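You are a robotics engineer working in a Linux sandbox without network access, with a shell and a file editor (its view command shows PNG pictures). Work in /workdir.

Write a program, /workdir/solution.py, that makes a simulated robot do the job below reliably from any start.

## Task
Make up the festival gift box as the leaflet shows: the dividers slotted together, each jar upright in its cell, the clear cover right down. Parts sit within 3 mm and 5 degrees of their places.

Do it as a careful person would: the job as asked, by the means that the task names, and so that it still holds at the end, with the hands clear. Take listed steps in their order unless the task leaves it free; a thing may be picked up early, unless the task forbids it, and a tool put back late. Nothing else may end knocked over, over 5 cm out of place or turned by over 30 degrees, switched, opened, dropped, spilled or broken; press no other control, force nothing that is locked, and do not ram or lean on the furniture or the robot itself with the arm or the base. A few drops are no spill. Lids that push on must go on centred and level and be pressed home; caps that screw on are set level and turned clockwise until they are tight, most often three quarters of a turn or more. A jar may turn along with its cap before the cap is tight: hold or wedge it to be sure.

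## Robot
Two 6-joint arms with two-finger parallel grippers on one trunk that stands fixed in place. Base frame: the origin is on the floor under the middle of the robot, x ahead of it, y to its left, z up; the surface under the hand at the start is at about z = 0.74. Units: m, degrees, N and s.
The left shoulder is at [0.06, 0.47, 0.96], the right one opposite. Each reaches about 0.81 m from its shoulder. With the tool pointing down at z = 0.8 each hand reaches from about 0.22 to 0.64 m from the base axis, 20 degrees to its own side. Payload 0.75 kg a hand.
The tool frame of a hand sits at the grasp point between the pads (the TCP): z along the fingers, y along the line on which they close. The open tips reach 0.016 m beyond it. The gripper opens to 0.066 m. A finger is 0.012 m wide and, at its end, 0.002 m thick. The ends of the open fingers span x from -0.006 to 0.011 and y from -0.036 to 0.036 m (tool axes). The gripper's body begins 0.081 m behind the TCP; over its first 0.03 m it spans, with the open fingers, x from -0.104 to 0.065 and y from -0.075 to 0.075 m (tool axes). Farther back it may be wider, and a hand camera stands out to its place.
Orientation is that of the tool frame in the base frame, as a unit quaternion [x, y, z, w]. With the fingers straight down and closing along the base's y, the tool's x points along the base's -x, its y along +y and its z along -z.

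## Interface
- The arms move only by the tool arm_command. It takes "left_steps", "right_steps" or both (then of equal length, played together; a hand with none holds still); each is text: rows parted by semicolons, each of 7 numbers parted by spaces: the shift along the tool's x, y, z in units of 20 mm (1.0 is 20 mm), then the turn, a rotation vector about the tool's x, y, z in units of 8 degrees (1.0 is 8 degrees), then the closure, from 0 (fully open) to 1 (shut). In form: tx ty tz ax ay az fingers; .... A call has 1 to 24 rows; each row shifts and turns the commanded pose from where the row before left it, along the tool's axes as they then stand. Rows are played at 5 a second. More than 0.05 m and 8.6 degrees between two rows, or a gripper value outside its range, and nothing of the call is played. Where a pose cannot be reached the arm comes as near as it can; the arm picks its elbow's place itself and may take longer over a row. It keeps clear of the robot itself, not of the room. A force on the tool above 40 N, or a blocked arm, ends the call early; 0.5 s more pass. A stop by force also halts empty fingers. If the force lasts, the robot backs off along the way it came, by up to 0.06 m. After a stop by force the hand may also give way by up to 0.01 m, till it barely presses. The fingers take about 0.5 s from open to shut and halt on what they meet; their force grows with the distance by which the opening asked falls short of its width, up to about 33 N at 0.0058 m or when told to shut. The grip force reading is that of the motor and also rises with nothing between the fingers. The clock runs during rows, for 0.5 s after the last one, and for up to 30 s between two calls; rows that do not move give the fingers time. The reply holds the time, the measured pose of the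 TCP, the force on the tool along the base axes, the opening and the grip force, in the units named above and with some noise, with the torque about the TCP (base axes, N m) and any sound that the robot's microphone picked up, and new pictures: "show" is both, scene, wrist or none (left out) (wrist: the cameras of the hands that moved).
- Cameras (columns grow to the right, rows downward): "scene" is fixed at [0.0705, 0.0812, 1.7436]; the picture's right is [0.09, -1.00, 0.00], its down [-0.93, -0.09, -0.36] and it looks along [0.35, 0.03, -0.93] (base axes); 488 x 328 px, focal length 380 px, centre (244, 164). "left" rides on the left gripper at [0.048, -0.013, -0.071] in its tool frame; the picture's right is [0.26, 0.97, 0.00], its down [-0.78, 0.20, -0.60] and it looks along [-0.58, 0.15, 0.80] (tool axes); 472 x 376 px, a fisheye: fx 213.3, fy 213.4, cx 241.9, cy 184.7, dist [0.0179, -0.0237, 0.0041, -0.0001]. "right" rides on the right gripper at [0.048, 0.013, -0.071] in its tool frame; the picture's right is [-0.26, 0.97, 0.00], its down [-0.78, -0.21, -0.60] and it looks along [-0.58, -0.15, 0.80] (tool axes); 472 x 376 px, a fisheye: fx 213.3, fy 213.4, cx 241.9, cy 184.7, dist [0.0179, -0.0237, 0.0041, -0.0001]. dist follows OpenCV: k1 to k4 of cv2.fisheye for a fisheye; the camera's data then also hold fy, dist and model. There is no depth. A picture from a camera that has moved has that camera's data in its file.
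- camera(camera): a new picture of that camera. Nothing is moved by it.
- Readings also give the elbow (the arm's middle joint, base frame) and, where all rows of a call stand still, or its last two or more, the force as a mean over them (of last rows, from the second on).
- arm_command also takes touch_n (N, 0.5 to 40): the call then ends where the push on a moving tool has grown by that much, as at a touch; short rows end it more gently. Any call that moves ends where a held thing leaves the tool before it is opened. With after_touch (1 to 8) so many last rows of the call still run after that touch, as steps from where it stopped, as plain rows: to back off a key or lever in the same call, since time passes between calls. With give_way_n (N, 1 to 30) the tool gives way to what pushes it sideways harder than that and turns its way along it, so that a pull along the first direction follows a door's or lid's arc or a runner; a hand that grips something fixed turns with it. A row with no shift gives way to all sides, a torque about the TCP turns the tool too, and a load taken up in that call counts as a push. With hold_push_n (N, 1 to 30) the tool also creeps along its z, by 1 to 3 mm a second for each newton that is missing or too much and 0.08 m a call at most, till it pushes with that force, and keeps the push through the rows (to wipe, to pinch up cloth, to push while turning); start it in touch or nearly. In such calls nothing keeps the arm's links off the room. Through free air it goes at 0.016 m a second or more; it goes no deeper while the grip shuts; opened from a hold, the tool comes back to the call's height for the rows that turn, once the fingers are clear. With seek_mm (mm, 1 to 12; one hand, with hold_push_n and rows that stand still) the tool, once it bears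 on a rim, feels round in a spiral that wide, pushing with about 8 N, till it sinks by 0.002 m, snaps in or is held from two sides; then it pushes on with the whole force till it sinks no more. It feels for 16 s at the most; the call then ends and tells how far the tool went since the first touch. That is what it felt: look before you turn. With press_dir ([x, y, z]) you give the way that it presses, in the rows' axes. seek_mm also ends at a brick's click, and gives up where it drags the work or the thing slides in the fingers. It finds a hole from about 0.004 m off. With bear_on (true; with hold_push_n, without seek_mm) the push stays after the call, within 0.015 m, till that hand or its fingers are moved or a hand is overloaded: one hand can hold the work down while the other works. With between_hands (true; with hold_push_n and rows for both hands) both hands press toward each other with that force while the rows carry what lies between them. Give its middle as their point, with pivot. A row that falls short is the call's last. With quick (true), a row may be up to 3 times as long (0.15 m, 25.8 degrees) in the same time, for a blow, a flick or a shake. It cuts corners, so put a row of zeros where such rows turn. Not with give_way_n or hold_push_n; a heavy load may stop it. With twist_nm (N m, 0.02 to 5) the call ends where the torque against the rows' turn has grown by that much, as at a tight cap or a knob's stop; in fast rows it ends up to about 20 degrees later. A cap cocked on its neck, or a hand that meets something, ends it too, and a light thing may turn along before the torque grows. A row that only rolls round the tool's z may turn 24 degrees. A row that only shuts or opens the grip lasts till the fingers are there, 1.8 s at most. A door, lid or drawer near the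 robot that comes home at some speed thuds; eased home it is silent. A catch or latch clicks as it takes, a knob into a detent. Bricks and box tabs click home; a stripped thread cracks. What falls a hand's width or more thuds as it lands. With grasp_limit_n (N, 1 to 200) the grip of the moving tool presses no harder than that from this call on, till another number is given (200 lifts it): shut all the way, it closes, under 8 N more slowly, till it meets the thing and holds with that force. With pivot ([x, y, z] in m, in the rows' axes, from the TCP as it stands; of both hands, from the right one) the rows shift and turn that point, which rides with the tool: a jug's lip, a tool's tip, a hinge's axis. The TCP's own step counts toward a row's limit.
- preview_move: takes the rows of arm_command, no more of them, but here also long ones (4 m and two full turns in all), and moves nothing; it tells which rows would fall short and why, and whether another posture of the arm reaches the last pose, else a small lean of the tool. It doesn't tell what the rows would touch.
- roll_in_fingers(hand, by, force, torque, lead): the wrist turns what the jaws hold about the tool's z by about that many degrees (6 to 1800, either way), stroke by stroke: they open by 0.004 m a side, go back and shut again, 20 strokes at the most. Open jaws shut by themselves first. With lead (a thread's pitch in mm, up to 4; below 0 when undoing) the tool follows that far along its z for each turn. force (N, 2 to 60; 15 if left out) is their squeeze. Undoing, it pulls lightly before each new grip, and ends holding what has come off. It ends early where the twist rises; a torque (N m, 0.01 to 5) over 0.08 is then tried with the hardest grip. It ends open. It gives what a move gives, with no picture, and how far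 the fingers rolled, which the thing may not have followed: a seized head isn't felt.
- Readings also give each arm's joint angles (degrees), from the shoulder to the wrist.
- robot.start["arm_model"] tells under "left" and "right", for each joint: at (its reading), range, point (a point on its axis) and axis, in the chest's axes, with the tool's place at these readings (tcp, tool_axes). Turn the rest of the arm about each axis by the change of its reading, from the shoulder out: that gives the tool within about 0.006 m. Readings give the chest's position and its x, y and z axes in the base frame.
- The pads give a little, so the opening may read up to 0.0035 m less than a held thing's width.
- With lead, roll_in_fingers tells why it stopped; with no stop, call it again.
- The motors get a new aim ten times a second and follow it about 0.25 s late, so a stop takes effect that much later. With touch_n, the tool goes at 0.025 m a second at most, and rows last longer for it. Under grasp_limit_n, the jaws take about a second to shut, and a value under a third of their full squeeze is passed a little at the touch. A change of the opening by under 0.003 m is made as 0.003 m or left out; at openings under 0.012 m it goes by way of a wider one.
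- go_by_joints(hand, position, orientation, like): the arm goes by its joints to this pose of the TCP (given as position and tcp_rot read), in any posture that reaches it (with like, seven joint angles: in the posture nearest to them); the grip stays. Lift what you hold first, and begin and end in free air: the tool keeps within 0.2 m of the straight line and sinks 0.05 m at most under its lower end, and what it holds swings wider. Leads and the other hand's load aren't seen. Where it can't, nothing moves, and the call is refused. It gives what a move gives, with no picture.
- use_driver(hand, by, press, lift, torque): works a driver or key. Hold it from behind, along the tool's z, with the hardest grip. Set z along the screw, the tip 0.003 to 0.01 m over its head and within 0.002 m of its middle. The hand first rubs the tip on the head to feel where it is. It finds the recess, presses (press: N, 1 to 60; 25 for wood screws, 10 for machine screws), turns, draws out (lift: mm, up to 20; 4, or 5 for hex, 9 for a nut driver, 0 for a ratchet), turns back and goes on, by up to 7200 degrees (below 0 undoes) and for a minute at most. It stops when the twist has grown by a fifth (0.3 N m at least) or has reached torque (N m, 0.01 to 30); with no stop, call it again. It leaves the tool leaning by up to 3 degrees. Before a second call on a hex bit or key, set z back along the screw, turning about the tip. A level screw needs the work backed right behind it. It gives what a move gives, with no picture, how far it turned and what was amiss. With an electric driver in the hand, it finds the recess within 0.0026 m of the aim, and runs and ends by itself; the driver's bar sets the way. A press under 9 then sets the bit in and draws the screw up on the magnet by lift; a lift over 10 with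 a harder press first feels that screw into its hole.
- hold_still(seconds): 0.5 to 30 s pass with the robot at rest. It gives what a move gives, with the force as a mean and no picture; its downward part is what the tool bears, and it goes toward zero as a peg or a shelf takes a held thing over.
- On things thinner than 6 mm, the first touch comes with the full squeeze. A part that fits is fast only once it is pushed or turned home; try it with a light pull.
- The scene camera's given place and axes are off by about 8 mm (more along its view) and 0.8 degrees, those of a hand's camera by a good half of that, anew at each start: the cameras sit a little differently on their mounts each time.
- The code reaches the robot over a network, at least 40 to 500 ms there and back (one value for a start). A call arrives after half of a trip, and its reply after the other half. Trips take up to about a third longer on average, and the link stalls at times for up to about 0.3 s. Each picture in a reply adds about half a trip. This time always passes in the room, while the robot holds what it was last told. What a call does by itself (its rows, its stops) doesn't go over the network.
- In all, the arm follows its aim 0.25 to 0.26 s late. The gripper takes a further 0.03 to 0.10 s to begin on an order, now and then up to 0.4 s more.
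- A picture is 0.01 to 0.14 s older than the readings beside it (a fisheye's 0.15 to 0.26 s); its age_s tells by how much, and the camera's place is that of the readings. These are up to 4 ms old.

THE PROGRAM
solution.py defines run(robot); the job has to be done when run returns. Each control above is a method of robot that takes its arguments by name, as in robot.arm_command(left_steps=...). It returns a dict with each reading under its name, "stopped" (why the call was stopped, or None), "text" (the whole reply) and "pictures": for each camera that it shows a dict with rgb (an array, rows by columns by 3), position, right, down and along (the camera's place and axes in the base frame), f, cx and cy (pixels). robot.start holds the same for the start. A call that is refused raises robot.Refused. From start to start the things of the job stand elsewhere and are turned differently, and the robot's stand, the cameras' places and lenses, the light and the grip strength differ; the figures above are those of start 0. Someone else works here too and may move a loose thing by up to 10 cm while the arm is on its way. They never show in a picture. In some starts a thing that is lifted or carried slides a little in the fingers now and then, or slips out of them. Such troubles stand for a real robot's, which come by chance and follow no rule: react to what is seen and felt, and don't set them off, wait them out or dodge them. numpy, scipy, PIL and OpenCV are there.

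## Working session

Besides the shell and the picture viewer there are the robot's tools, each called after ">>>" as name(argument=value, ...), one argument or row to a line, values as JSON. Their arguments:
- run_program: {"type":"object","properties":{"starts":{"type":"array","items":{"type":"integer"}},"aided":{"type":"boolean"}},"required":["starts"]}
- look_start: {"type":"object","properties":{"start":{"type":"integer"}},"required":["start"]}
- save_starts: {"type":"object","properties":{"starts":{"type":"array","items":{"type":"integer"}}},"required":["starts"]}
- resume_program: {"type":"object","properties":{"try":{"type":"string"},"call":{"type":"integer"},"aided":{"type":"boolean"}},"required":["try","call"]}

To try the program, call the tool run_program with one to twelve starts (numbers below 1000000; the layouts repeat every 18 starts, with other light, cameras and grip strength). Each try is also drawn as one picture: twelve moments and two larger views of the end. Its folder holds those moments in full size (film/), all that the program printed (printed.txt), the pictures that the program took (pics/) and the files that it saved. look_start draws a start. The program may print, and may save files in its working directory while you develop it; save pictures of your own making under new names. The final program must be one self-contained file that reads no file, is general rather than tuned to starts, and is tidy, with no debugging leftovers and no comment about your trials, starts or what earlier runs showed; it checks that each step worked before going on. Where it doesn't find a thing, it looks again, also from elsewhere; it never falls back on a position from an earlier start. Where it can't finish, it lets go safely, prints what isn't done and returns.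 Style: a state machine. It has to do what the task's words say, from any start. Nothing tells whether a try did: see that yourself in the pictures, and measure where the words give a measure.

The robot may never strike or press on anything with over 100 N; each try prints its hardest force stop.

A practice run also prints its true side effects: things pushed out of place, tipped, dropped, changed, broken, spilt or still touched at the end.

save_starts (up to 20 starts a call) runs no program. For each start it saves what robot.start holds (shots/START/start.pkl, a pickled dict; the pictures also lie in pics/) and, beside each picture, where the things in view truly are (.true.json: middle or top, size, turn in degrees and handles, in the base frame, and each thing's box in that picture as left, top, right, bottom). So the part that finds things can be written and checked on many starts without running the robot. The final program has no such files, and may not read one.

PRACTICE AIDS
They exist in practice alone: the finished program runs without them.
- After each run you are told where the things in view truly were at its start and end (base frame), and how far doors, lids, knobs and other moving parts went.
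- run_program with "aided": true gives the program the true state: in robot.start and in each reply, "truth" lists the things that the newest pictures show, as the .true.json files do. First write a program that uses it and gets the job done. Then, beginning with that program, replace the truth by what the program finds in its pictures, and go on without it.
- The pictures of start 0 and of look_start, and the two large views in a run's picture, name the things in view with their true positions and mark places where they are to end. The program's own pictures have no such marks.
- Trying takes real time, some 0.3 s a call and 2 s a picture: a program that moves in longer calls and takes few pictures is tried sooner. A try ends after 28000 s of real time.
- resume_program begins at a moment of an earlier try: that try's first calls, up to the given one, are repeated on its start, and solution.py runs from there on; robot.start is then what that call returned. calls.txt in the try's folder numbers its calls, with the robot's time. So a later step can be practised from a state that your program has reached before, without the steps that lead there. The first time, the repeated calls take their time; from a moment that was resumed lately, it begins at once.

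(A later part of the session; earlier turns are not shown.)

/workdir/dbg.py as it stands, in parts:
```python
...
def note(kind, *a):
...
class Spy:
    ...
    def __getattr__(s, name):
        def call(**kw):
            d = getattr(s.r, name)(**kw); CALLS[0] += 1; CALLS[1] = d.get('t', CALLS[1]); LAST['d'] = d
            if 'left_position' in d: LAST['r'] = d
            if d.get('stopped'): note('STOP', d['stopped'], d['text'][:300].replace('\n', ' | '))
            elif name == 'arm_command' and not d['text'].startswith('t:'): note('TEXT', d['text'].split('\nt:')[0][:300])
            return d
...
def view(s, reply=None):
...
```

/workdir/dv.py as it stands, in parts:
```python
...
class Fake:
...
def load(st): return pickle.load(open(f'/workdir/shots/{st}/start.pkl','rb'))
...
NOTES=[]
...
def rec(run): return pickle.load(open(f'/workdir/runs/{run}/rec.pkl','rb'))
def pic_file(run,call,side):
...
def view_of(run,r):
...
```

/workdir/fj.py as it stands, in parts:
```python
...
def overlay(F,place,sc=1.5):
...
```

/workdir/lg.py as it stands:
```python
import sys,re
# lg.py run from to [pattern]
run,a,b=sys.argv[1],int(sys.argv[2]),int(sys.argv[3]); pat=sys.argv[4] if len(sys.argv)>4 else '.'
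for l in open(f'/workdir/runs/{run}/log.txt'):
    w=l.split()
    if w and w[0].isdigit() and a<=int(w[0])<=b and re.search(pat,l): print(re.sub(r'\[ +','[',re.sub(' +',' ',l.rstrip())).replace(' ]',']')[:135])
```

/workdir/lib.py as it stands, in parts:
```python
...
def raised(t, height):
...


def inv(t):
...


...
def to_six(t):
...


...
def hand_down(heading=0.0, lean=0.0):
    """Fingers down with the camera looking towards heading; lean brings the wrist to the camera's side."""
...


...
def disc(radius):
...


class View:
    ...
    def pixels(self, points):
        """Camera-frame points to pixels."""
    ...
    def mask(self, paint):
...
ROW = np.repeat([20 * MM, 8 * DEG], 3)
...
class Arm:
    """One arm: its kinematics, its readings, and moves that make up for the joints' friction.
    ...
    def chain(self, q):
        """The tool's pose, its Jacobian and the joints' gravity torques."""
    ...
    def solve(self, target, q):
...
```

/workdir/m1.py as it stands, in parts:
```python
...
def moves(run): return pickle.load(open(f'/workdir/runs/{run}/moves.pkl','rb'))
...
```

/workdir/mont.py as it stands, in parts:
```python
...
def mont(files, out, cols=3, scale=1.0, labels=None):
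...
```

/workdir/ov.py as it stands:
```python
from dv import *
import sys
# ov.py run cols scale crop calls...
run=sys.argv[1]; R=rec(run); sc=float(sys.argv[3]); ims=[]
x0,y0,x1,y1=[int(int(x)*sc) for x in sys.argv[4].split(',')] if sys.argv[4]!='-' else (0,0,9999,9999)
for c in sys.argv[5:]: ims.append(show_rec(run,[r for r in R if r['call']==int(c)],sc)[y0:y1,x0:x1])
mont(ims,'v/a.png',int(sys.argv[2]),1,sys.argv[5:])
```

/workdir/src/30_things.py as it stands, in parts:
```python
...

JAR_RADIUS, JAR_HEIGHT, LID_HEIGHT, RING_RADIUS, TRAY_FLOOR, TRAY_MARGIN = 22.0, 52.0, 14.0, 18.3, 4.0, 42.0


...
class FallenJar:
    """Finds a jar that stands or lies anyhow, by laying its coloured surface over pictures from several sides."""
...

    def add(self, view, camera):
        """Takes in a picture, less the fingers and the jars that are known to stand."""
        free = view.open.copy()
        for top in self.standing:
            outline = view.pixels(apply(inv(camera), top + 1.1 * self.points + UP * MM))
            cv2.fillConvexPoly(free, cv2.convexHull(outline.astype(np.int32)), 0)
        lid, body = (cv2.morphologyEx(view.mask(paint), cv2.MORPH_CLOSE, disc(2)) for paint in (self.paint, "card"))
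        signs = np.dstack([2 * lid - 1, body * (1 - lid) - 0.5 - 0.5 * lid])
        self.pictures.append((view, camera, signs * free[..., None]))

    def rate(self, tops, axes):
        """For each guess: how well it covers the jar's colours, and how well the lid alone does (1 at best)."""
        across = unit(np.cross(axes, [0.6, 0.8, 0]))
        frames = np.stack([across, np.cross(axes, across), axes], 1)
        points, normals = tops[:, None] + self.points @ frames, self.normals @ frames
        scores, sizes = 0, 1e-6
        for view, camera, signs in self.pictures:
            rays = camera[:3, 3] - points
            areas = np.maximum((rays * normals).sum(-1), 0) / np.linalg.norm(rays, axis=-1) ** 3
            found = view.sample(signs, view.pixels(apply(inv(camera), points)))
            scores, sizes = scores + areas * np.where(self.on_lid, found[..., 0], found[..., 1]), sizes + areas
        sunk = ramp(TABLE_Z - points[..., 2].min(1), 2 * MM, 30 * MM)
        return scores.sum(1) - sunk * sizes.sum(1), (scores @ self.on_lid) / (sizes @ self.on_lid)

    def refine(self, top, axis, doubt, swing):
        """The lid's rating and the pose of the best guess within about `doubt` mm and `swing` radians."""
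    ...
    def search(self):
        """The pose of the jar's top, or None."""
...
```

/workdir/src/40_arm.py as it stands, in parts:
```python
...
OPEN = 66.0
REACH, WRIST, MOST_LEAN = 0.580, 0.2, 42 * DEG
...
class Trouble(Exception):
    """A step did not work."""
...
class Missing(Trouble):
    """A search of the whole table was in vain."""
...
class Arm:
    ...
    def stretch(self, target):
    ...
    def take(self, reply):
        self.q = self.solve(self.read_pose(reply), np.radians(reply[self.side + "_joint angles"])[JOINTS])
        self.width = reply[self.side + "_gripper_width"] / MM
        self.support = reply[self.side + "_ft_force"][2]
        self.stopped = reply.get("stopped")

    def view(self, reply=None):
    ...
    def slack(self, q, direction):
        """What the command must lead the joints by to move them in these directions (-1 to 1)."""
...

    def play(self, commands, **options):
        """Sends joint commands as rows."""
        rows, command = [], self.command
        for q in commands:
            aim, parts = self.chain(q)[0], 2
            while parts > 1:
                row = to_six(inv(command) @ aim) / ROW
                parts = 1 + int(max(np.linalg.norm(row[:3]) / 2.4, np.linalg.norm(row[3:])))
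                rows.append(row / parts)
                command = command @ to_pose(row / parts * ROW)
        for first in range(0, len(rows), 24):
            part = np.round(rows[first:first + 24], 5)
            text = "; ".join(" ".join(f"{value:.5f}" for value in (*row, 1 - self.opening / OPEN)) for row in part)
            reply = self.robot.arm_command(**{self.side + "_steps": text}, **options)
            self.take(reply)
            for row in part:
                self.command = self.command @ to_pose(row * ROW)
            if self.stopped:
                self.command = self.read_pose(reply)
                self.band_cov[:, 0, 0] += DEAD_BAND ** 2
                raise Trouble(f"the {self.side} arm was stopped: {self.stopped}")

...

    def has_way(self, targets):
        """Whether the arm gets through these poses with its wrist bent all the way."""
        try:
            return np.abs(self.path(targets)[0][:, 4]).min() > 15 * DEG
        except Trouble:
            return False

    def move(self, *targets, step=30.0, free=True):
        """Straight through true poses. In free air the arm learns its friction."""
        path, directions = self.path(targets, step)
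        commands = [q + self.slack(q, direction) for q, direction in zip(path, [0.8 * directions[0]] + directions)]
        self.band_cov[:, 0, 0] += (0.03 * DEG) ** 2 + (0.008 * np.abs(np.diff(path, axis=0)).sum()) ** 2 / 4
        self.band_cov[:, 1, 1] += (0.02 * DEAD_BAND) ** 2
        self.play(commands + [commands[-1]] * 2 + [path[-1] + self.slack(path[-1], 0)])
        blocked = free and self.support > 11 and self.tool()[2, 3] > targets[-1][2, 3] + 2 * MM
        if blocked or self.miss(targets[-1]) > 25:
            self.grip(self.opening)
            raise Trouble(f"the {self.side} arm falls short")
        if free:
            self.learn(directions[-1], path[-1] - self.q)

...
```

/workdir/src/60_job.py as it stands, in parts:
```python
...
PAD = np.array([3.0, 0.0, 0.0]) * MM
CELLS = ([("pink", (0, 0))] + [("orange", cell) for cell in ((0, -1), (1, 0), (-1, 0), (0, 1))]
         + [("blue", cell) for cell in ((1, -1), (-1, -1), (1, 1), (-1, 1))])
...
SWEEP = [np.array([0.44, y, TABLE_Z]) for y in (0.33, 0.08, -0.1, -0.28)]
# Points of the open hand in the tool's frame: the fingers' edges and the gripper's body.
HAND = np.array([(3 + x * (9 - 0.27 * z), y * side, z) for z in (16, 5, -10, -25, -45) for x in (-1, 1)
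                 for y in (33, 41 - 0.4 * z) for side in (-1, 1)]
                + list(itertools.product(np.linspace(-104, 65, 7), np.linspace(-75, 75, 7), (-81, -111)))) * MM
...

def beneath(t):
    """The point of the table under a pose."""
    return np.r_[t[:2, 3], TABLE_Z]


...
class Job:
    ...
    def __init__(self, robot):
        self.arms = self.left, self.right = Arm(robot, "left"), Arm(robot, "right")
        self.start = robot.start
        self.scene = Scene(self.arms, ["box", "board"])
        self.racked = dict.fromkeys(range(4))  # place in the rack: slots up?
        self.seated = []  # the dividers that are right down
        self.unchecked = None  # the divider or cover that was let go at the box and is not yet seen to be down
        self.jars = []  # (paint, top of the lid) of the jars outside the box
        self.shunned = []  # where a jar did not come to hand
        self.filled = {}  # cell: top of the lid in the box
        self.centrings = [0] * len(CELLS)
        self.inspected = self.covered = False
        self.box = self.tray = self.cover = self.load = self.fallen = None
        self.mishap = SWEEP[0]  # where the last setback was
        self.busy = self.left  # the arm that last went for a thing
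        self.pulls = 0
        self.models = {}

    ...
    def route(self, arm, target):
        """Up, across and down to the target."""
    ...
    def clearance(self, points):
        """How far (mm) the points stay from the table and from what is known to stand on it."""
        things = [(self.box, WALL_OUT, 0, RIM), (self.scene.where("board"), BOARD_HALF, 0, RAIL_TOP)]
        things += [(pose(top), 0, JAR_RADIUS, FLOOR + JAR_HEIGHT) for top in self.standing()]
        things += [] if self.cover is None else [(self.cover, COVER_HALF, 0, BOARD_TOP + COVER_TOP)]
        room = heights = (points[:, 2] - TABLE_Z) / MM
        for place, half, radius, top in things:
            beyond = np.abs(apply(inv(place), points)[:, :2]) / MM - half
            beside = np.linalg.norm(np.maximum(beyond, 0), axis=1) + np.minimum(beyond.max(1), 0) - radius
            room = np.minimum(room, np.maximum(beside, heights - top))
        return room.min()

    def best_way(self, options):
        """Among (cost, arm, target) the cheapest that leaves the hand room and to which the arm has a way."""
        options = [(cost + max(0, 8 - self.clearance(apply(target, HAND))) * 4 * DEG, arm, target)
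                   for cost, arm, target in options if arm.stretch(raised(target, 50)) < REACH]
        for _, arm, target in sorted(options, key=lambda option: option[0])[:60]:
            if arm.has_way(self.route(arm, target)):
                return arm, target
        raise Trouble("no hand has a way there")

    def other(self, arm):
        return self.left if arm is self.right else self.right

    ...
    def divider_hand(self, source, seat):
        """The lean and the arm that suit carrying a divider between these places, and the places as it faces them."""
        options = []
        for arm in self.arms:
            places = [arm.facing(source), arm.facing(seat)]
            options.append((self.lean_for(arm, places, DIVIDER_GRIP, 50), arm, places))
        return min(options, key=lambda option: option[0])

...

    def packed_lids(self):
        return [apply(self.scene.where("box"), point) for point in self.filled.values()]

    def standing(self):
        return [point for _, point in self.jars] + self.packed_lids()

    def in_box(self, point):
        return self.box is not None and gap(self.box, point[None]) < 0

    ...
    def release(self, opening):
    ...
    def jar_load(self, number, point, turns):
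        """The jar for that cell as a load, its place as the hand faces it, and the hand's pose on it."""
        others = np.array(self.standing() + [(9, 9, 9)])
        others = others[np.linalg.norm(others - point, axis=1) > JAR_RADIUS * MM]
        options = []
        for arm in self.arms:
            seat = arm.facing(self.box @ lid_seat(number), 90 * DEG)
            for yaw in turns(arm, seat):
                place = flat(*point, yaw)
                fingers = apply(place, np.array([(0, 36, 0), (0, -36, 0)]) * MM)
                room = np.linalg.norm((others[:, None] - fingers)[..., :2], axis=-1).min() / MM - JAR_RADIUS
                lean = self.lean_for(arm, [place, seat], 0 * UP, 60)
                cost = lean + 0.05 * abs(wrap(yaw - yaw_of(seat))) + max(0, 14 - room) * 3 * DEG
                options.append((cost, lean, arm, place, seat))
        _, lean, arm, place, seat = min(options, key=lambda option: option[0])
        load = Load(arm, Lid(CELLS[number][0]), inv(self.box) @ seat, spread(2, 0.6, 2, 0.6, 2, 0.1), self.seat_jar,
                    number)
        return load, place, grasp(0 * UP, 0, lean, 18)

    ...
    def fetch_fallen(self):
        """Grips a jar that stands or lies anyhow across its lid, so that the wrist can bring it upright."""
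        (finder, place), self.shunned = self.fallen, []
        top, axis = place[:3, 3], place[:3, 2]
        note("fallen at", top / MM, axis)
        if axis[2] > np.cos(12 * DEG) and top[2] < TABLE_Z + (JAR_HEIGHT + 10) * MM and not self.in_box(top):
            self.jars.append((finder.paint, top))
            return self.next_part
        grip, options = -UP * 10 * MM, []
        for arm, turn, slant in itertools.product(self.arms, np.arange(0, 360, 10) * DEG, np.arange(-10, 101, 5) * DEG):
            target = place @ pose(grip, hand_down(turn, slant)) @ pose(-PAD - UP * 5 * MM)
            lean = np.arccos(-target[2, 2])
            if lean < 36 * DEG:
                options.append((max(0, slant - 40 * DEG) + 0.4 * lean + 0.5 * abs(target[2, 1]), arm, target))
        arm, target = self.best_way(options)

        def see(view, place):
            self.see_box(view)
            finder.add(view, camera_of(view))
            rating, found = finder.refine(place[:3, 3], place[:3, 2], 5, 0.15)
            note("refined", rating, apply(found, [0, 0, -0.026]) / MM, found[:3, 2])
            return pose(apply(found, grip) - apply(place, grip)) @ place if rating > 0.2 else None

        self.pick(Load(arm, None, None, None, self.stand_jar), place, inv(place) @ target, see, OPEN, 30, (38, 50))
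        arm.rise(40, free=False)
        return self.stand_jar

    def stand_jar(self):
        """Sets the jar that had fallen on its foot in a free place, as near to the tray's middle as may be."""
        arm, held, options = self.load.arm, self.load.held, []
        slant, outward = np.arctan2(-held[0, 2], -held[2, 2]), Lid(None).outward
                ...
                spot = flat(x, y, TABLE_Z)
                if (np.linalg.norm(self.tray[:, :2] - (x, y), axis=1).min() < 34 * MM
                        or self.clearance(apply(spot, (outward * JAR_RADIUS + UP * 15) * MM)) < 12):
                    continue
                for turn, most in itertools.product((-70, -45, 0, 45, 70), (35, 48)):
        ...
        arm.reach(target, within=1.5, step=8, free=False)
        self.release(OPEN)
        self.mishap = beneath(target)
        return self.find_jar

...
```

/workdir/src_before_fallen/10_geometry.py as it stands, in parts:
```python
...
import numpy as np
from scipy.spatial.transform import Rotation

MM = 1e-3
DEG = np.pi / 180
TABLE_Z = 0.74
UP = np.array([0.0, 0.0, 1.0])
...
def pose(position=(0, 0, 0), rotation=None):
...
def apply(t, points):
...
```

```bash
cd /workdir && python3 ov.py 023_start204 3 0.9 - 485 487 489 495 638 642 > /dev/null 2>&1; python3 lg.py 023_start204 505 512 'move|TROUBLE' | cut -c1-200;  python3 lg.py 023_start204 632 650 'move|TROUBLE|grip' | cut -c1-200; python3 - <<'EOF'
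import pickle,numpy as np
from dv import *
M=pickle.load(open('/workdir/runs/023_start204/moves.pkl','rb'))
A=Arm(Fake(load(6)),'left')
for m in M:
    if m['call'] in (490,509,510,511,530,531,532): t=A.chain(m['q1'])[0]; print(m['call'],t[:3,3]*1000,t[:3,1],t[:3,2],m['F'],m['width'])
R=rec('023_start204')
for c in (489,495,642,651,653):
    for r in R:
        if r['call']==c:
            print(c,[(t['name'][:8],t['centre'],t['tilt'],t['yaw']) for t in r['truth'] if t['tilt']>3 and 'jar' in t['name'] or 'box' in t['name'] or 'tray' in t['name']]); break
EOF
```

```text
505 908 move l 82 [412.1 188.6 829.3] err [0.39 -0.92 -0.08] [-0.15 0.3 0.05] F [-3.3, 1.3, -1.0]
507 911 move l 42 [414.6 169.6 791.7] err [0.93 -0.95 0.13] [-0.08 -0.24 0.03] F [-0.3, 0.1, -0.9]
509 914 move l 27 [418.5 158.4 774.6] err [3.33 -0.19 7.34] [-0.18 -0.2 0.54] F [-4.1, 4.1, 6.1]
510 916 move l 8 [418.5 158.4 774.4] err [3.32 -0.2 7.13] [-0.2 -0.23 0.43] F [-2.7, 4.6, 9.4]
512 919 TROUBLE the left arm falls short
633 1197 move l 80 [417.2 185.1 832.6] err [1.12 -0.6 0.99] [-0.12 0.15 0.03] F [4.0, -1.3, -2.0]
635 1200 move l 42 [418. 165.6 792.5] err [0.12 -2.42 -1.13] [-0.1 -0.22 -0.24] F [1.2, -0.2, -1.8]
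637 1203 move l 26 [421.3 155.6 774.4] err [2.85 -0.67 6.61] [-0.19 -0.3 0.18] F [0.0, 1.0, 1.1]
638 1204 move l 7 [421.6 155.7 774.2] err [3.09 -0.6 6.44] [-0.43 -0.34 0.63] F [2.4, 0.9, 6.5]
639 1206 move l 7 [421.3 155.7 774.3] err [2.86 -0.53 6.53] [-0.53 -0.45 0.19] F [-0.9, 2.7, 4.5]
640 1208 move l 7 [421.3 155.8 774.2] err [2.88 -0.51 6.43] [-0.48 -0.4 0.41] F [-2.3, 2.6, 6.5]
641 1210 move l 7 [421.4 155.7 774.1] err [2.98 -0.61 6.34] [-0.48 -0.4 0.41] F [-1.6, 2.3, 9.2]
643 1212 grip 39.4
644 1215 move l C 40 [421. 153.4 816.4] err [0.15 -0.06 1.52] [0.06 -0.51 -0.5] F [2.0, -1.3, -0.1]
646 1224 move l 147 [448.5 294. 811.4] err [-3.91 -2.57 -8.48] [0.48 0.73 -0.77] F [5.5, -0.1, -3.5]
647 1225 move l 10 [450.8 292.9 826.1] err [-1.67 -3.65 6.27] [-0.52 -0.78 -0.42] F [3.3, 0.1, -0.1]
648 1227 move l 7 [449.3 296.6 817.3] err [-3.12 0.02 -2.49] [0.07 0.63 0.38] F [2.1, -0.3, -2.6]
649 1229 move l 4 [452.5 296.4 819.5] err [0.03 -0.16 -0.37] [-0.11 -0.11 0.05] F [1.9, -0.3, -2.4]
650 1231 move l C 20 [452. 296.2 798.6] err [-0.45 -0.31 -1.24] [0.24 0.36 0.25] F [0.9, -0.4, -2.4]
490 [411.94 160.95 774.58] [-0.03  0.9  -0.43] [-0.29 -0.42 -0.86] [-2.3, 2.1, 13.4] 65.9
509 [407.24 162.56 766.28] [-0.02  0.92 -0.4 ] [-0.33 -0.38 -0.86] [-4.1, 4.1, 6.1] 65.9
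510 [407.24 162.56 766.08] [-0.02  0.92 -0.4 ] [-0.33 -0.38 -0.86] [-2.7, 4.6, 9.4] 65.9
511 [407.34 162.46 765.98] [-0.02  0.92 -0.4 ] [-0.33 -0.39 -0.86] [-2.8, 4.7, 14.0] 65.60000000000001
530 [406.44 161.75 766.48] [-0.04  0.91 -0.41] [-0.32 -0.4  -0.86] [-2.1, 2.5, 6.5] 65.9
531 [406.44 161.65 766.38] [-0.03  0.91 -0.42] [-0.32 -0.41 -0.86] [-6.0, 6.0, 8.4] 65.9
532 [406.34 161.65 766.28] [-0.03  0.91 -0.42] [-0.32 -0.41 -0.86] [-5.1, 4.9, 11.6] 65.9
489 [('gift box', [0.363, 0.046, 0.757], 0, 6.0), ('aloo sev', [0.394, 0.158, 0.762], 90, -84.0), ('jar tray', [0.426, 0.3, 0.746], 0, -90.0)]
495 [('gift box', [0.363, 0.046, 0.757], 0, 6.0), ('aloo sev', [0.392, 0.157, 0.762], 90, -84.0), ('jar tray', [0.43, 0.291, 0.746], 0, -89.0)]
642 [('gift box', [0.363, 0.042, 0.757], 0, 5.0), ('aloo sev', [0.396, 0.155, 0.763], 88, -86.0), ('jar tray', [0.433, 0.285, 0.746], 0, -88.0)]
```

View /workdir/v/a.png

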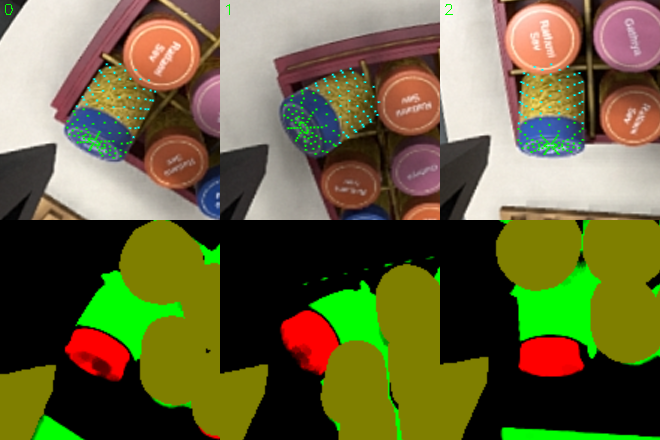

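```bash
cd /workdir && cat > pv.py <<'EOF'
import sys
from dv import *
run,cols,sc=sys.argv[1],int(sys.argv[2]),float(sys.argv[3])
mont([np.array(Image.open(pic_file(run,int(c),'left')).convert('RGB')) for c in sys.argv[4:]],'v/a.png',cols,sc)
EOF
python3 pv.py 023_start204 3 0.9 485 487 489 642 653 655; grep camera runs/023_start204/calls.txt | awk '$1>640 && $1<665{print $1}' | tr '\n' ' '
```

```text
642 654 656 659 661 663 Traceback (most recent call last):
  File "/workdir/pv.py", line 4, in <module>
    mont([np.array(Image.open(pic_file(run,int(c),'left')).convert('RGB')) for c in sys.argv[4:]],'v/a.png',cols,sc)
                              ~~~~~~~~^^^^^^^^^^^^^^^^^^^
  File "/workdir/dv.py", line 38, in pic_file
    return files[calls.index(call)]
                 ~~~~~~~~~~~^^^^^^
ValueError: 653 is not in list
```

```bash
cd /workdir && python3 pv.py 023_start204 3 0.9 485 487 489 642 654 656
```

```text
(no output)
```

View /workdir/v/a.png

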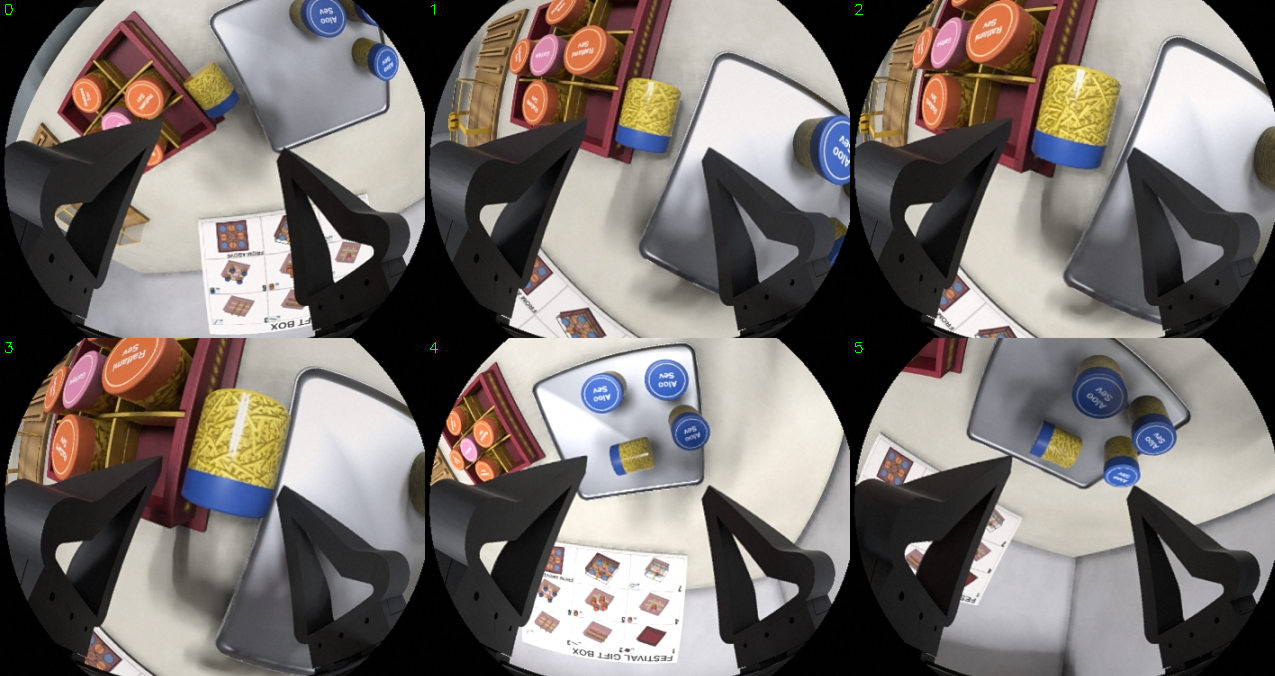

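```bash
cd /workdir && python3 - <<'EOF'
import pickle,numpy as np
from dv import *
M=pickle.load(open('/workdir/runs/023_start1/moves.pkl','rb'))
c={m['call']:m for m in M}[264]['cmd']
def rows(a,b,n): 
    out=[]
    for k in range(n):
        out.append(to_six(inv(a)@b)/ROW/n)
    return "; ".join(" ".join(f"{v:.5f}" for v in (*r,0)) for r in out)+"; 0 0 0 0 0 0 0; 0 0 0 0 0 0 0"
up=raised(c,100); P=raised(c,40)
open('solution.py','w').write(f'''
def run(robot):
    d=robot.arm_command(left_steps={rows(c,P,3)!r}); print("P by rows",d["left_position"],d["left_joint angles"])
    d=robot.arm_command(left_steps={rows(P,up,4)!r}); print("up",d["left_position"],d["left_joint angles"])
    d=robot.arm_command(left_steps={rows(up,raised(c,-40),8)!r}); print("short",d["left_position"],[k for k in d if "reach" in k])
    d=robot.go_by_joints(hand="left",position={P[:3,3].tolist()!r},orientation={Rotation.from_matrix(P[:3,:3]).as_quat().tolist()!r},like=d["left_joint angles"]); print("P by joints",d["left_position"],d["left_joint angles"])
    d=robot.arm_command(left_steps={rows(P,up,4)!r}); print("up",d["left_position"],d["left_joint angles"])
    d=robot.preview_move(left_steps={rows(up,P,1)!r}); print(d["text"], list(d))
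''')
EOF
```

```text
(no output)
```

>>> resume_program(
  try="023_start1",
  call=265,
)

```text
start 1: the program ran to its end; ended at 498 s after 6 calls; force stops 0; side effects: none; picture: runs/025_start1/film.png
truly, at the start (base frame, m): gift box middle [0.469, 0.044, 0.757], turned -90.0 degrees; card divider middle [0.285, -0.179, 0.764], turned -103.0 degrees; card divider middle [0.319, -0.186, 0.764], turned -103.0 degrees; card divider middle [0.353, -0.194, 0.764], turned -103.0 degrees; card divider middle [0.387, -0.202, 0.764], turned -103.0 degrees; aloo sev jar middle [0.421, 0.275, 0.77], turned -115.0 degrees; ratlami sev jar middle [0.489, 0.344, 0.77], turned -78.0 degrees; aloo sev jar middle [0.353, 0.343, 0.77], turned -91.0 degrees; ratlami sev jar middle [0.353, 0.207, 0.77], turned -104.0 degrees; gathiya jar middle [0.489, 0.208, 0.77], turned -67.0 degrees; ratlami sev jar middle [0.489, 0.276, 0.77], turned -80.0 degrees; aloo sev jar middle [0.353, 0.275, 0.77], turned -93.0 degrees; ratlami sev jar middle [0.421, 0.207, 0.77], turned -106.0 degrees; aloo sev jar middle [0.421, 0.343, 0.77], turned -69.0 degrees; clear cover middle [0.502, -0.228, 0.789], turned -103.0 degrees; jar tray middle [0.421, 0.275, 0.746], turned -90.0 degrees
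truly, at the end (base frame, m): gift box middle [0.352, 0.034, 0.757], turned -85.0 degrees; card divider middle [0.35, 0.061, 0.759], turned -174.0 degrees; card divider middle [0.355, 0.008, 0.759], turned -175.0 degrees; card divider middle [0.326, 0.032, 0.759], turned -85.0 degrees; card divider middle [0.378, 0.037, 0.759], turned -85.0 degrees; aloo sev jar middle [0.421, 0.275, 0.77], turned -115.0 degrees; ratlami sev jar middle [0.489, 0.344, 0.77], turned -78.0 degrees; ratlami sev jar middle [0.368, 0.145, 0.763], turned -84.0 degrees; gathiya jar middle [0.353, 0.034, 0.771], turned -65.0 degrees; ratlami sev jar middle [0.489, 0.276, 0.77], turned -80.0 degrees; aloo sev jar middle [0.353, 0.275, 0.77], turned -93.0 degrees; ratlami sev jar middle [0.421, 0.207, 0.77], turned -106.0 degrees; aloo sev jar middle [0.421, 0.343, 0.77], turned -69.0 degrees; clear cover middle [0.507, -0.228, 0.789], turned -102.0 degrees; jar tray middle [0.421, 0.275, 0.746], turned -90.0 degrees; divider board middle [0.431, -0.212, 0.749], turned -103.0 degrees
P by rows [0.3325, 0.1351, 0.8284] [61.2, 19.7, 0.0, 117.9, -48.6, 30.9, -73.0]
up [0.3331, 0.134, 0.886] [61.1, 12.4, 0.0, 114.9, -38.2, 38.6, -85.7]
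short [0.3397, 0.1261, 0.7762] []
P by joints [0.3297, 0.1366, 0.8194] [61.1, 20.9, 0.0, 117.7, -47.1, 30.8, -74.5]
up [0.3316, 0.1358, 0.88] [60.8, 13.1, 0.0, 114.8, -36.6, 38.8, -87.3]
every row is in reach ['stopped', 'text', 'every row is in reach', 'pictures']
```

```bash
cd /workdir && grep -o "position=\[[^]]*\]" solution.py; python3 - <<'EOF'
import pickle,numpy as np
from dv import *
M=pickle.load(open('/workdir/runs/023_start1/moves.pkl','rb'))
c={m['call']:m for m in M}[264]['cmd']; A=Arm(Fake(load(1)),'left')
print(np.degrees(A.solve(raised(c,40),np.radians([61,20,118,-48,31,-73]))))
EOF
```

```text
position=[0.33389610776321527, 0.13003404252485465, 0.838225483396255]
[ 61.14  18.6  117.36 -47.53  30.98 -74.08]
```

```bash
cd /workdir && cat > solution.py <<'EOF'
import numpy as np
def run(robot):
    s=robot.start; P=list(s["left_position"]); Q=list(s["left_tcp_rot"])
    def mv(z):
        d=robot.arm_command(left_steps=f"0 0 {z} 0 0 0 0; 0 0 {z} 0 0 0 0; 0 0 0 0 0 0 0; 0 0 0 0 0 0 0"); return d
    def cyc(tag):
        a=mv(1)["left_position"]; d=mv(-1); print(tag,a,d["left_position"]); return d
    print(P)
    for k in range(2): d=cyc("rows")
    for k in range(3):
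        d=mv(1)
        d=robot.go_by_joints(hand="left",position=P,orientation=Q,like=d["left_joint angles"]); print("joints",d["left_position"], d["text"].split("\n")[0][:100],[x for x in d["text"].split("\n") if "command" in x])
        cyc("after")
EOF
```

```text
(no output)
```

>>> run_program(
  starts=[0],
  aided=true,
)

```text
start 0: the program ran to its end; ended at 23 s after 16 calls; force stops 0; side effects: none; picture: runs/026_start0/film.png
truly, at the start (base frame, m): gift box middle [0.461, 0.048, 0.757], turned -90.0 degrees; card divider middle [0.281, -0.218, 0.764], turned -90.0 degrees; card divider middle [0.316, -0.218, 0.764], turned -90.0 degrees; card divider middle [0.351, -0.218, 0.764], turned -90.0 degrees; card divider middle [0.386, -0.218, 0.764], turned -90.0 degrees; aloo sev jar middle [0.392, 0.283, 0.77], turned -109.0 degrees; ratlami sev jar middle [0.453, 0.357, 0.77], turned -72.0 degrees; aloo sev jar middle [0.317, 0.344, 0.77], turned -85.0 degrees; ratlami sev jar middle [0.331, 0.209, 0.77], turned -98.0 degrees; gathiya jar middle [0.466, 0.222, 0.77], turned -61.0 degrees; ratlami sev jar middle [0.459, 0.29, 0.77], turned -74.0 degrees; aloo sev jar middle [0.324, 0.277, 0.77], turned -87.0 degrees; ratlami sev jar middle [0.398, 0.215, 0.77], turned -100.0 degrees; aloo sev jar middle [0.385, 0.351, 0.77], turned -63.0 degrees; clear cover middle [0.514, -0.223, 0.789], turned -173.0 degrees; divider board middle [0.431, -0.218, 0.749], turned -90.0 degrees
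truly, at the end (base frame, m): gift box middle [0.461, 0.048, 0.757], turned -90.0 degrees; card divider middle [0.281, -0.218, 0.764], turned -90.0 degrees; card divider middle [0.316, -0.218, 0.764], turned -90.0 degrees; card divider middle [0.351, -0.218, 0.764], turned -90.0 degrees; card divider middle [0.386, -0.218, 0.764], turned -90.0 degrees; aloo sev jar middle [0.392, 0.283, 0.77], turned -109.0 degrees; ratlami sev jar middle [0.453, 0.357, 0.77], turned -72.0 degrees; aloo sev jar middle [0.317, 0.344, 0.77], turned -85.0 degrees; ratlami sev jar middle [0.331, 0.209, 0.77], turned -98.0 degrees; gathiya jar middle [0.466, 0.222, 0.77], turned -61.0 degrees; ratlami sev jar middle [0.459, 0.29, 0.77], turned -74.0 degrees; aloo sev jar middle [0.324, 0.277, 0.77], turned -87.0 degrees; ratlami sev jar middle [0.398, 0.215, 0.77], turned -100.0 degrees; aloo sev jar middle [0.385, 0.351, 0.77], turned -63.0 degrees; clear cover middle [0.514, -0.223, 0.789], turned -173.0 degrees; divider board middle [0.431, -0.218, 0.749], turned -90.0 degrees
[0.3365, 0.2492, 1.0377]
rows [0.3365, 0.2489, 1.0038] [0.3359, 0.2497, 1.0327]
rows [0.3366, 0.2489, 1.0032] [0.3355, 0.2498, 1.0316]
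joints [0.335, 0.2501, 1.0303] t: 8.5 []
after [0.3359, 0.2493, 0.9968] [0.3351, 0.2502, 1.0252]
joints [0.3355, 0.2497, 1.025] t: 14.1 []
after [0.335, 0.2502, 0.9959] [0.3359, 0.2494, 1.0266]
joints [0.3355, 0.2496, 1.0249] t: 19.8 []
after [0.335, 0.2499, 0.9953] [0.335, 0.2503, 1.025]
```

```bash
cd /workdir && for r in 023_start204 023_start2 023_start3; do grep -B1 -A0 "state stand_jar" runs/$r/log.txt >/dev/null; awk '/state fetch_fallen/{f=1} f&&/ grip /{printf "%s ",$4; f=0}' runs/$r/log.txt; done; echo; python3 - <<'EOF'
p='/workdir/src/40_arm.py'; s=open(p).read()
s=s.replace('''        self.stopped = reply.get("stopped")
''','''        self.stopped = reply.get("stopped") or next((key for key in reply if "out of reach" in key), None)
''')
s=s.replace('''    def play(self, commands, **options):''','''    def steps(self, rows):
        text = "; ".join(" ".join(f"{value:.5f}" for value in (*row, 1 - self.opening / OPEN)) for row in rows)
        return {self.side + "_steps": text}

    def play(self, commands, **options):''')
s=s.replace('''            text = "; ".join(" ".join(f"{value:.5f}" for value in (*row, 1 - self.opening / OPEN)) for row in part)
            reply = self.robot.arm_command(**{self.side + "_steps": text}, **options)
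''','''            reply = self.robot.arm_command(**self.steps(part), **options)
''')
a=s.index('    def has_way'); b=s.index('    def move(')
s=s[:a]+'''    def has_way(self, targets):
        """Whether the arm gets through these poses, and a little lower, with its wrist bent and clear of the robot."""
        try:
            path = self.path(targets + [raised(targets[-1], -12)])[0]
        except Trouble:
            return False
        if np.abs(path[:, 4]).min() < 15 * DEG:
            return False
        aims = [self.command] + [self.chain(q + self.slack(q, 0))[0] for q in path[::-4][::-1]]
        rows = [to_six(inv(a) @ b) / ROW for a, b in zip(aims, aims[1:])]
        return "fall short" not in self.robot.preview_move(**self.steps(rows))["text"]

'''+s[b:]
open(p,'w').write(s)

p='/workdir/src/10_geometry.py'; s=open(p).read()
s=s.replace('from scipy.spatial.transform','from scipy.ndimage import binary_fill_holes\nfrom scipy.spatial.transform')
open(p,'w').write(s)

p='/workdir/src/30_things.py'; s=open(p).read()
s=s.replace('''        signs = np.dstack([2 * lid - 1''','''        lid = np.maximum(lid, binary_fill_holes(lid > 0.5))
        signs = np.dstack([2 * lid - 1''')
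s=s.replace('''JAR_RADIUS, JAR_HEIGHT, LID_HEIGHT, RING_RADIUS, TRAY_FLOOR, TRAY_MARGIN = 22.0, 52.0, 14.0, 18.3, 4.0, 42.0
''','''JAR_RADIUS, JAR_HEIGHT, LID_HEIGHT, RING_RADIUS = 22.0, 52.0, 14.0, 18.3
TRAY_FLOOR, TRAY_RIM, TRAY_MARGIN = 4.0, 12.0, 42.0
''')
open(p,'w').write(s)

p='/workdir/src/60_job.py'; s=open(p).read()
s=s.replace("for y in (33, 41 - 0.4 * z)","for y in (28, 36 - 0.4 * z)")
s=s.replace("# Points of the open hand in the tool's frame:","# Points of the hand, 56 mm open, in the tool's frame:")
s=s.replace('''        room = heights = (points[:, 2] - TABLE_Z) / MM
''','''        heights = (points[:, 2] - TABLE_Z) / MM
        beside = np.linalg.norm((points[:, None] - self.tray)[..., :2], axis=-1).min(1) / MM - 5
        room = np.minimum(heights - TRAY_FLOOR, np.maximum(beside, heights - TRAY_RIM))
''')
a=s.index('    def best_way'); b=s.index('    def other(')
s=s[:a]+'''    def best_way(self, options):
        """Among (cost, arm, target) a cheap one that leaves the hand room and to which the arm has a way."""
        options = [option for option in options if option[1].stretch(raised(option[2], 50)) < REACH]
        options = [(cost + (4 * max(0, 6 - self.clearance(apply(target, HAND))) + 8 * self.random.rand()) * DEG,
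                    arm, target) for cost, arm, target in by_cost(options)[:1200]]
        for _, arm, target in by_cost(options)[:80]:
            if arm.has_way(self.route(arm, target)):
                return arm, target
        raise Trouble("no hand has a way there")

'''+s[b:]
s=s.replace('''def beneath(t):''','''def by_cost(options):
    return sorted(options, key=lambda option: option[0])


def beneath(t):''')
s=s.replace("min(options, key=lambda option: option[0])","by_cost(options)[0]")
s=s.replace('''        self.pulls = 0
''','''        self.pulls = self.rescues = 0
        self.random = np.random.RandomState(0)  # Varies the grasp from one attempt to the next.
''')
s=s.replace('''        note("fallen at", top / MM, axis)
''','''        note("fallen at", top / MM, axis)
        self.rescues += 1
        if self.rescues > 25:
            raise Missing("a jar does not stay on its foot")
''')
s=s.replace("pose(-PAD - UP * 5 * MM)","pose(-PAD - UP * 8 * MM)")
s=s.replace("inv(place) @ target, see, OPEN, 30, (38, 50))","inv(place) @ target, see, 56, 30, (40, 50))")
s=s.replace('''                if (np.linalg.norm(self.tray[:, :2] - (x, y), axis=1).min() < 34 * MM
                        or self.clearance(apply(spot, (outward * JAR_RADIUS + UP * 15) * MM)) < 12):
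''','''                if self.clearance(apply(spot, (outward * JAR_RADIUS + UP * 15) * MM)) < 10:
''')
s=s.replace('''        self.release(OPEN)
        self.mishap = beneath(target)''','''        self.release(58)
        self.mishap = beneath(target)''')
open(p,'w').write(s)
EOF
python3 - <<'EOF'
p='/workdir/dbg.py'; s=open(p).read()
s=s.replace("            elif name == 'arm_command' and not","            elif any('out of reach' in k for k in d): note('SHORT', [x for x in d['text'].split('\\n') if 'out of reach' in x])\n            elif name == 'arm_command' and not")
open(p,'w').write(s)
EOF
python3 build.py && python3 fj.py && cat > fj2.py <<'EOF'
from fj import *
ims=[]
for run,calls,paint,skip in (('023_start204',(379,381,384),'orange',0),):
    R=rec(run); print(sorted({r['call'] for r in R if 370<r['call']<395}), sorted({r['call'] for r in R if 765<r['call']<790}))
EOF
python3 fj2.py
```

```text
43.2 42.9 39.4 42.7 42.9 42.8 43.5 43.5 43.9 43.3 43.3 43.7 43.3 43.7 
('fallen', 'blue', array([0.81, 0.81, 0.8 ]), array([322.09, -21.33, 782.41]), array([ 0.07, -0.64,  0.76])) 2.0s
 centre [322.09 -21.33 782.41] tilt 40.26203406473445
 true [([0.319, -0.02, 0.782], 41)]
('fallen', 'pink', array([-0.01, -0.03, -0.03]), array([319.19,   6.51, 781.81]), array([-0.17,  0.96, -0.22])) 1.7s
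 true [([0.319, -0.02, 0.782], 41)]
('fallen', 'orange', array([ 0.26,  0.07, -0.03]), array([422.13,  41.02, 768.66]), array([ 0.81, -0.54,  0.24])) 1.8s
 true [([0.319, -0.02, 0.782], 41)]
[371, 373, 375, 377, 379, 382, 384, 387, 389, 391] [767, 769, 771, 773, 776, 778, 781, 783, 785]
```

```bash
cd /workdir && cat > fj2.py <<'EOF'
from fj import *
def test2(run,calls,near,paint,exclude):
    R=rec(run); get=lambda c:[r for r in R if r['call']==c][-1]
    rs=[get(c) for c in calls]
    T={tuple(t['centre']):t for r in rs for t in r['truth'] if 'jar' in t['name'] and 'tray' not in t['name']}
    odd=[t for t in T.values() if np.linalg.norm(np.array(t['centre'])*1000-exclude)<15]
    st=[np.array(t['centre'])+UP*0.026 for t in T.values() if t['tilt']<3 and t not in odd]
    F=FallenJar(paint,st)
    for r in rs: F.add(view_of(run,r),r['camera'])
    p=F.search(); print(NOTES[-1], 'true',[(t['centre'],t['tilt']) for t in odd])
    for c in near:
        r=get(c); F.add(view_of(run,r),r['camera']); ra,q=F.refine(p[:3,3],p[:3,2],5,0.15); print('  ',round(ra,2),apply(q,[0,0,-0.026])*1000,q[:3,2])
    return overlay(F,q,0.8)
ims=test2('023_start204',(379,382,384),(387,389,391),'orange',(359,95,771))+test2('023_start204',(773,776,778),(781,783,785),'blue',(414,38,823))
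mont(ims,'v/a.png',6,1)
EOF
python3 fj2.py
```

```text
('fallen', 'orange', array([0.56, 0.57, 0.19]), array([359.84,  91.64, 772.14]), array([-0.01,  0.1 ,  0.99])) true [([0.357, 0.096, 0.771], 0)]
   0.5 [367.38  84.95 773.31] [-0.29  0.34  0.9 ]
   0.51 [367.08  82.15 775.03] [-0.3   0.47  0.83]
   0.52 [367.28  81.06 776.23] [-0.32  0.49  0.81]
('fallen', 'blue', array([0.52, 0.52, 0.36]), array([415.16,  38.52, 823.  ]), array([-0.02,  0.05,  1.  ])) true [([0.412, 0.041, 0.823], 0)]
   0.36 [415.74  37.65 822.37] [-0.    0.07  1.  ]
   0.28 [414.41  38.17 823.12] [-0.    0.06  1.  ]
   0.25 [413.34  38.62 823.2 ] [0.08 0.03 1.  ]
```

View /workdir/v/a.png

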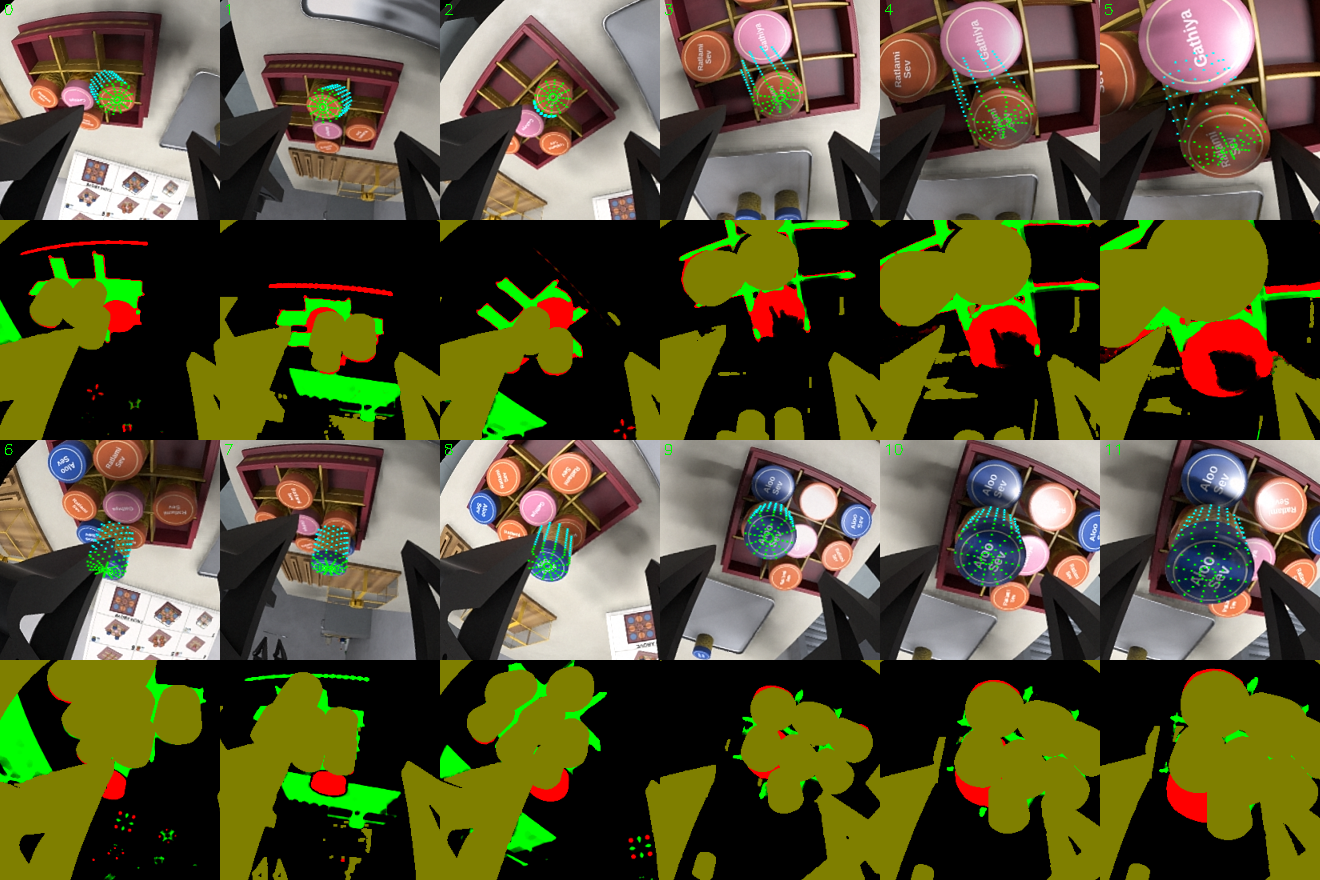

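```bash
cd /workdir && python3 - <<'EOF'
p='/workdir/src/30_things.py'; s=open(p).read()
a=s.index('    def add(self, view, camera):'); b=s.index('    def rate(')
s=s[:a]+'''    def add(self, view, camera):
        """Takes in a picture. The jars that are known to stand may hide this one, and their lids are not its own."""
        free, own = view.open.copy(), view.open.copy()
        for paint, top in self.standing:
            outline = view.pixels(apply(inv(camera), top + 1.1 * self.points + UP * MM)).astype(np.int32)
            cv2.fillConvexPoly(free, cv2.convexHull(outline), 0)
            if paint == self.paint:
                cv2.fillConvexPoly(own, cv2.convexHull(outline), 0)
        lid, body = (cv2.morphologyEx(view.mask(paint), cv2.MORPH_CLOSE, disc(2)) for paint in (self.paint, "card"))
        lid = np.maximum(lid, binary_fill_holes(lid > 0.5))
        signs = np.dstack([lid * own - (1 - lid) * free, (body * (1 - lid) - 0.5 - 0.5 * lid) * free])
        self.pictures.append((view, camera, signs))

'''+s[b:]
open(p,'w').write(s)
p='/workdir/src/60_job.py'; s=open(p).read()
a=s.index('    def packed_lids(self):'); b=s.index('    def in_box(')
s=s[:a]+'''    def standing(self):
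        """Paint and top of each jar that is known to stand, outside the box or in it."""
        return self.jars + [(CELLS[k][0], apply(self.box, point)) for k, point in self.filled.items()]

'''+s[b:]
s=s.replace("for top in self.standing()]","for _, top in self.standing()]")
s=s.replace("others = np.array(self.standing() + [(9, 9, 9)])","others = np.array([top for _, top in self.standing()] + [(9, 9, 9)])")
s=s.replace('''            rating, found = finder.refine(place[:3, 3], place[:3, 2], 5, 0.15)
            note("refined", rating, apply(found, [0, 0, -0.026]) / MM, found[:3, 2])
            return pose(apply(found, grip) - apply(place, grip)) @ place if rating > 0.2 else None
''','''            rating, place = finder.refine(place[:3, 3], axis, 5, 0)
            note("refined", rating, apply(place, [0, 0, -0.026]) / MM)
            return place if rating > 0.2 else None
''')
s=s.replace('''        grip, options = -UP * 10 * MM, []
''','''        options = []
''').replace("pose(grip, hand_down(turn, slant))","pose(-UP * 10 * MM, hand_down(turn, slant))")
open(p,'w').write(s)
import re
for f in ('fj.py','fj2.py'):
    s=open('/workdir/'+f).read()
    s=s.replace("st=[np.array(t['centre'])+UP*0.026 for","st=[({'a':'blue','r':'orange','g':'pink'}[t['name'][0]],np.array(t['centre'])+UP*0.026) for").replace("p[:3,2],5,0.15)","p[:3,2],5,0)")
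    open('/workdir/'+f,'w').write(s)
EOF
grep -n "packed_lids" src/*.py; python3 build.py && python3 fj.py && python3 fj2.py && python3 build.py dbg.py test_drop.py
```

```text
('fallen', 'blue', array([0.84, 0.84, 0.83]), array([322.09, -21.19, 782.45]), array([ 0.08, -0.65,  0.76])) 1.8s
 centre [322.09 -21.19 782.45] tilt 40.56898345803353
 true [([0.319, -0.02, 0.782], 41)]
('fallen', 'pink', array([-0.01, -0.02, -0.01]), array([319.19,   6.51, 781.81]), array([-0.17,  0.96, -0.22])) 1.6s
 true [([0.319, -0.02, 0.782], 41)]
('fallen', 'orange', array([ 0.35,  0.09, -0.01]), array([421.53,  40.97, 768.26]), array([ 0.77, -0.62,  0.16])) 1.6s
 true [([0.319, -0.02, 0.782], 41)]
('fallen', 'orange', array([0.86, 0.84, 0.85]), array([360.56,  91.59, 771.79]), array([-0.02,  0.09,  1.  ])) true [([0.357, 0.096, 0.771], 0)]
   0.66 [361.14  90.78 770.99] [-0.02  0.09  1.  ]
   0.52 [361.91  89.09 768.88] [-0.02  0.09  1.  ]
   0.47 [360.65  91.56 772.2 ] [-0.02  0.09  1.  ]
('fallen', 'blue', array([0.52, 0.52, 0.36]), array([415.16,  38.52, 823.  ]), array([-0.02,  0.05,  1.  ])) true [([0.412, 0.041, 0.823], 0)]
   0.71 [414.67  38.13 823.06] [-0.02  0.05  1.  ]
   0.82 [414.71  38.1  823.26] [-0.02  0.05  1.  ]
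   0.88 [414.96  37.63 824.16] [-0.02  0.05  1.  ]
```

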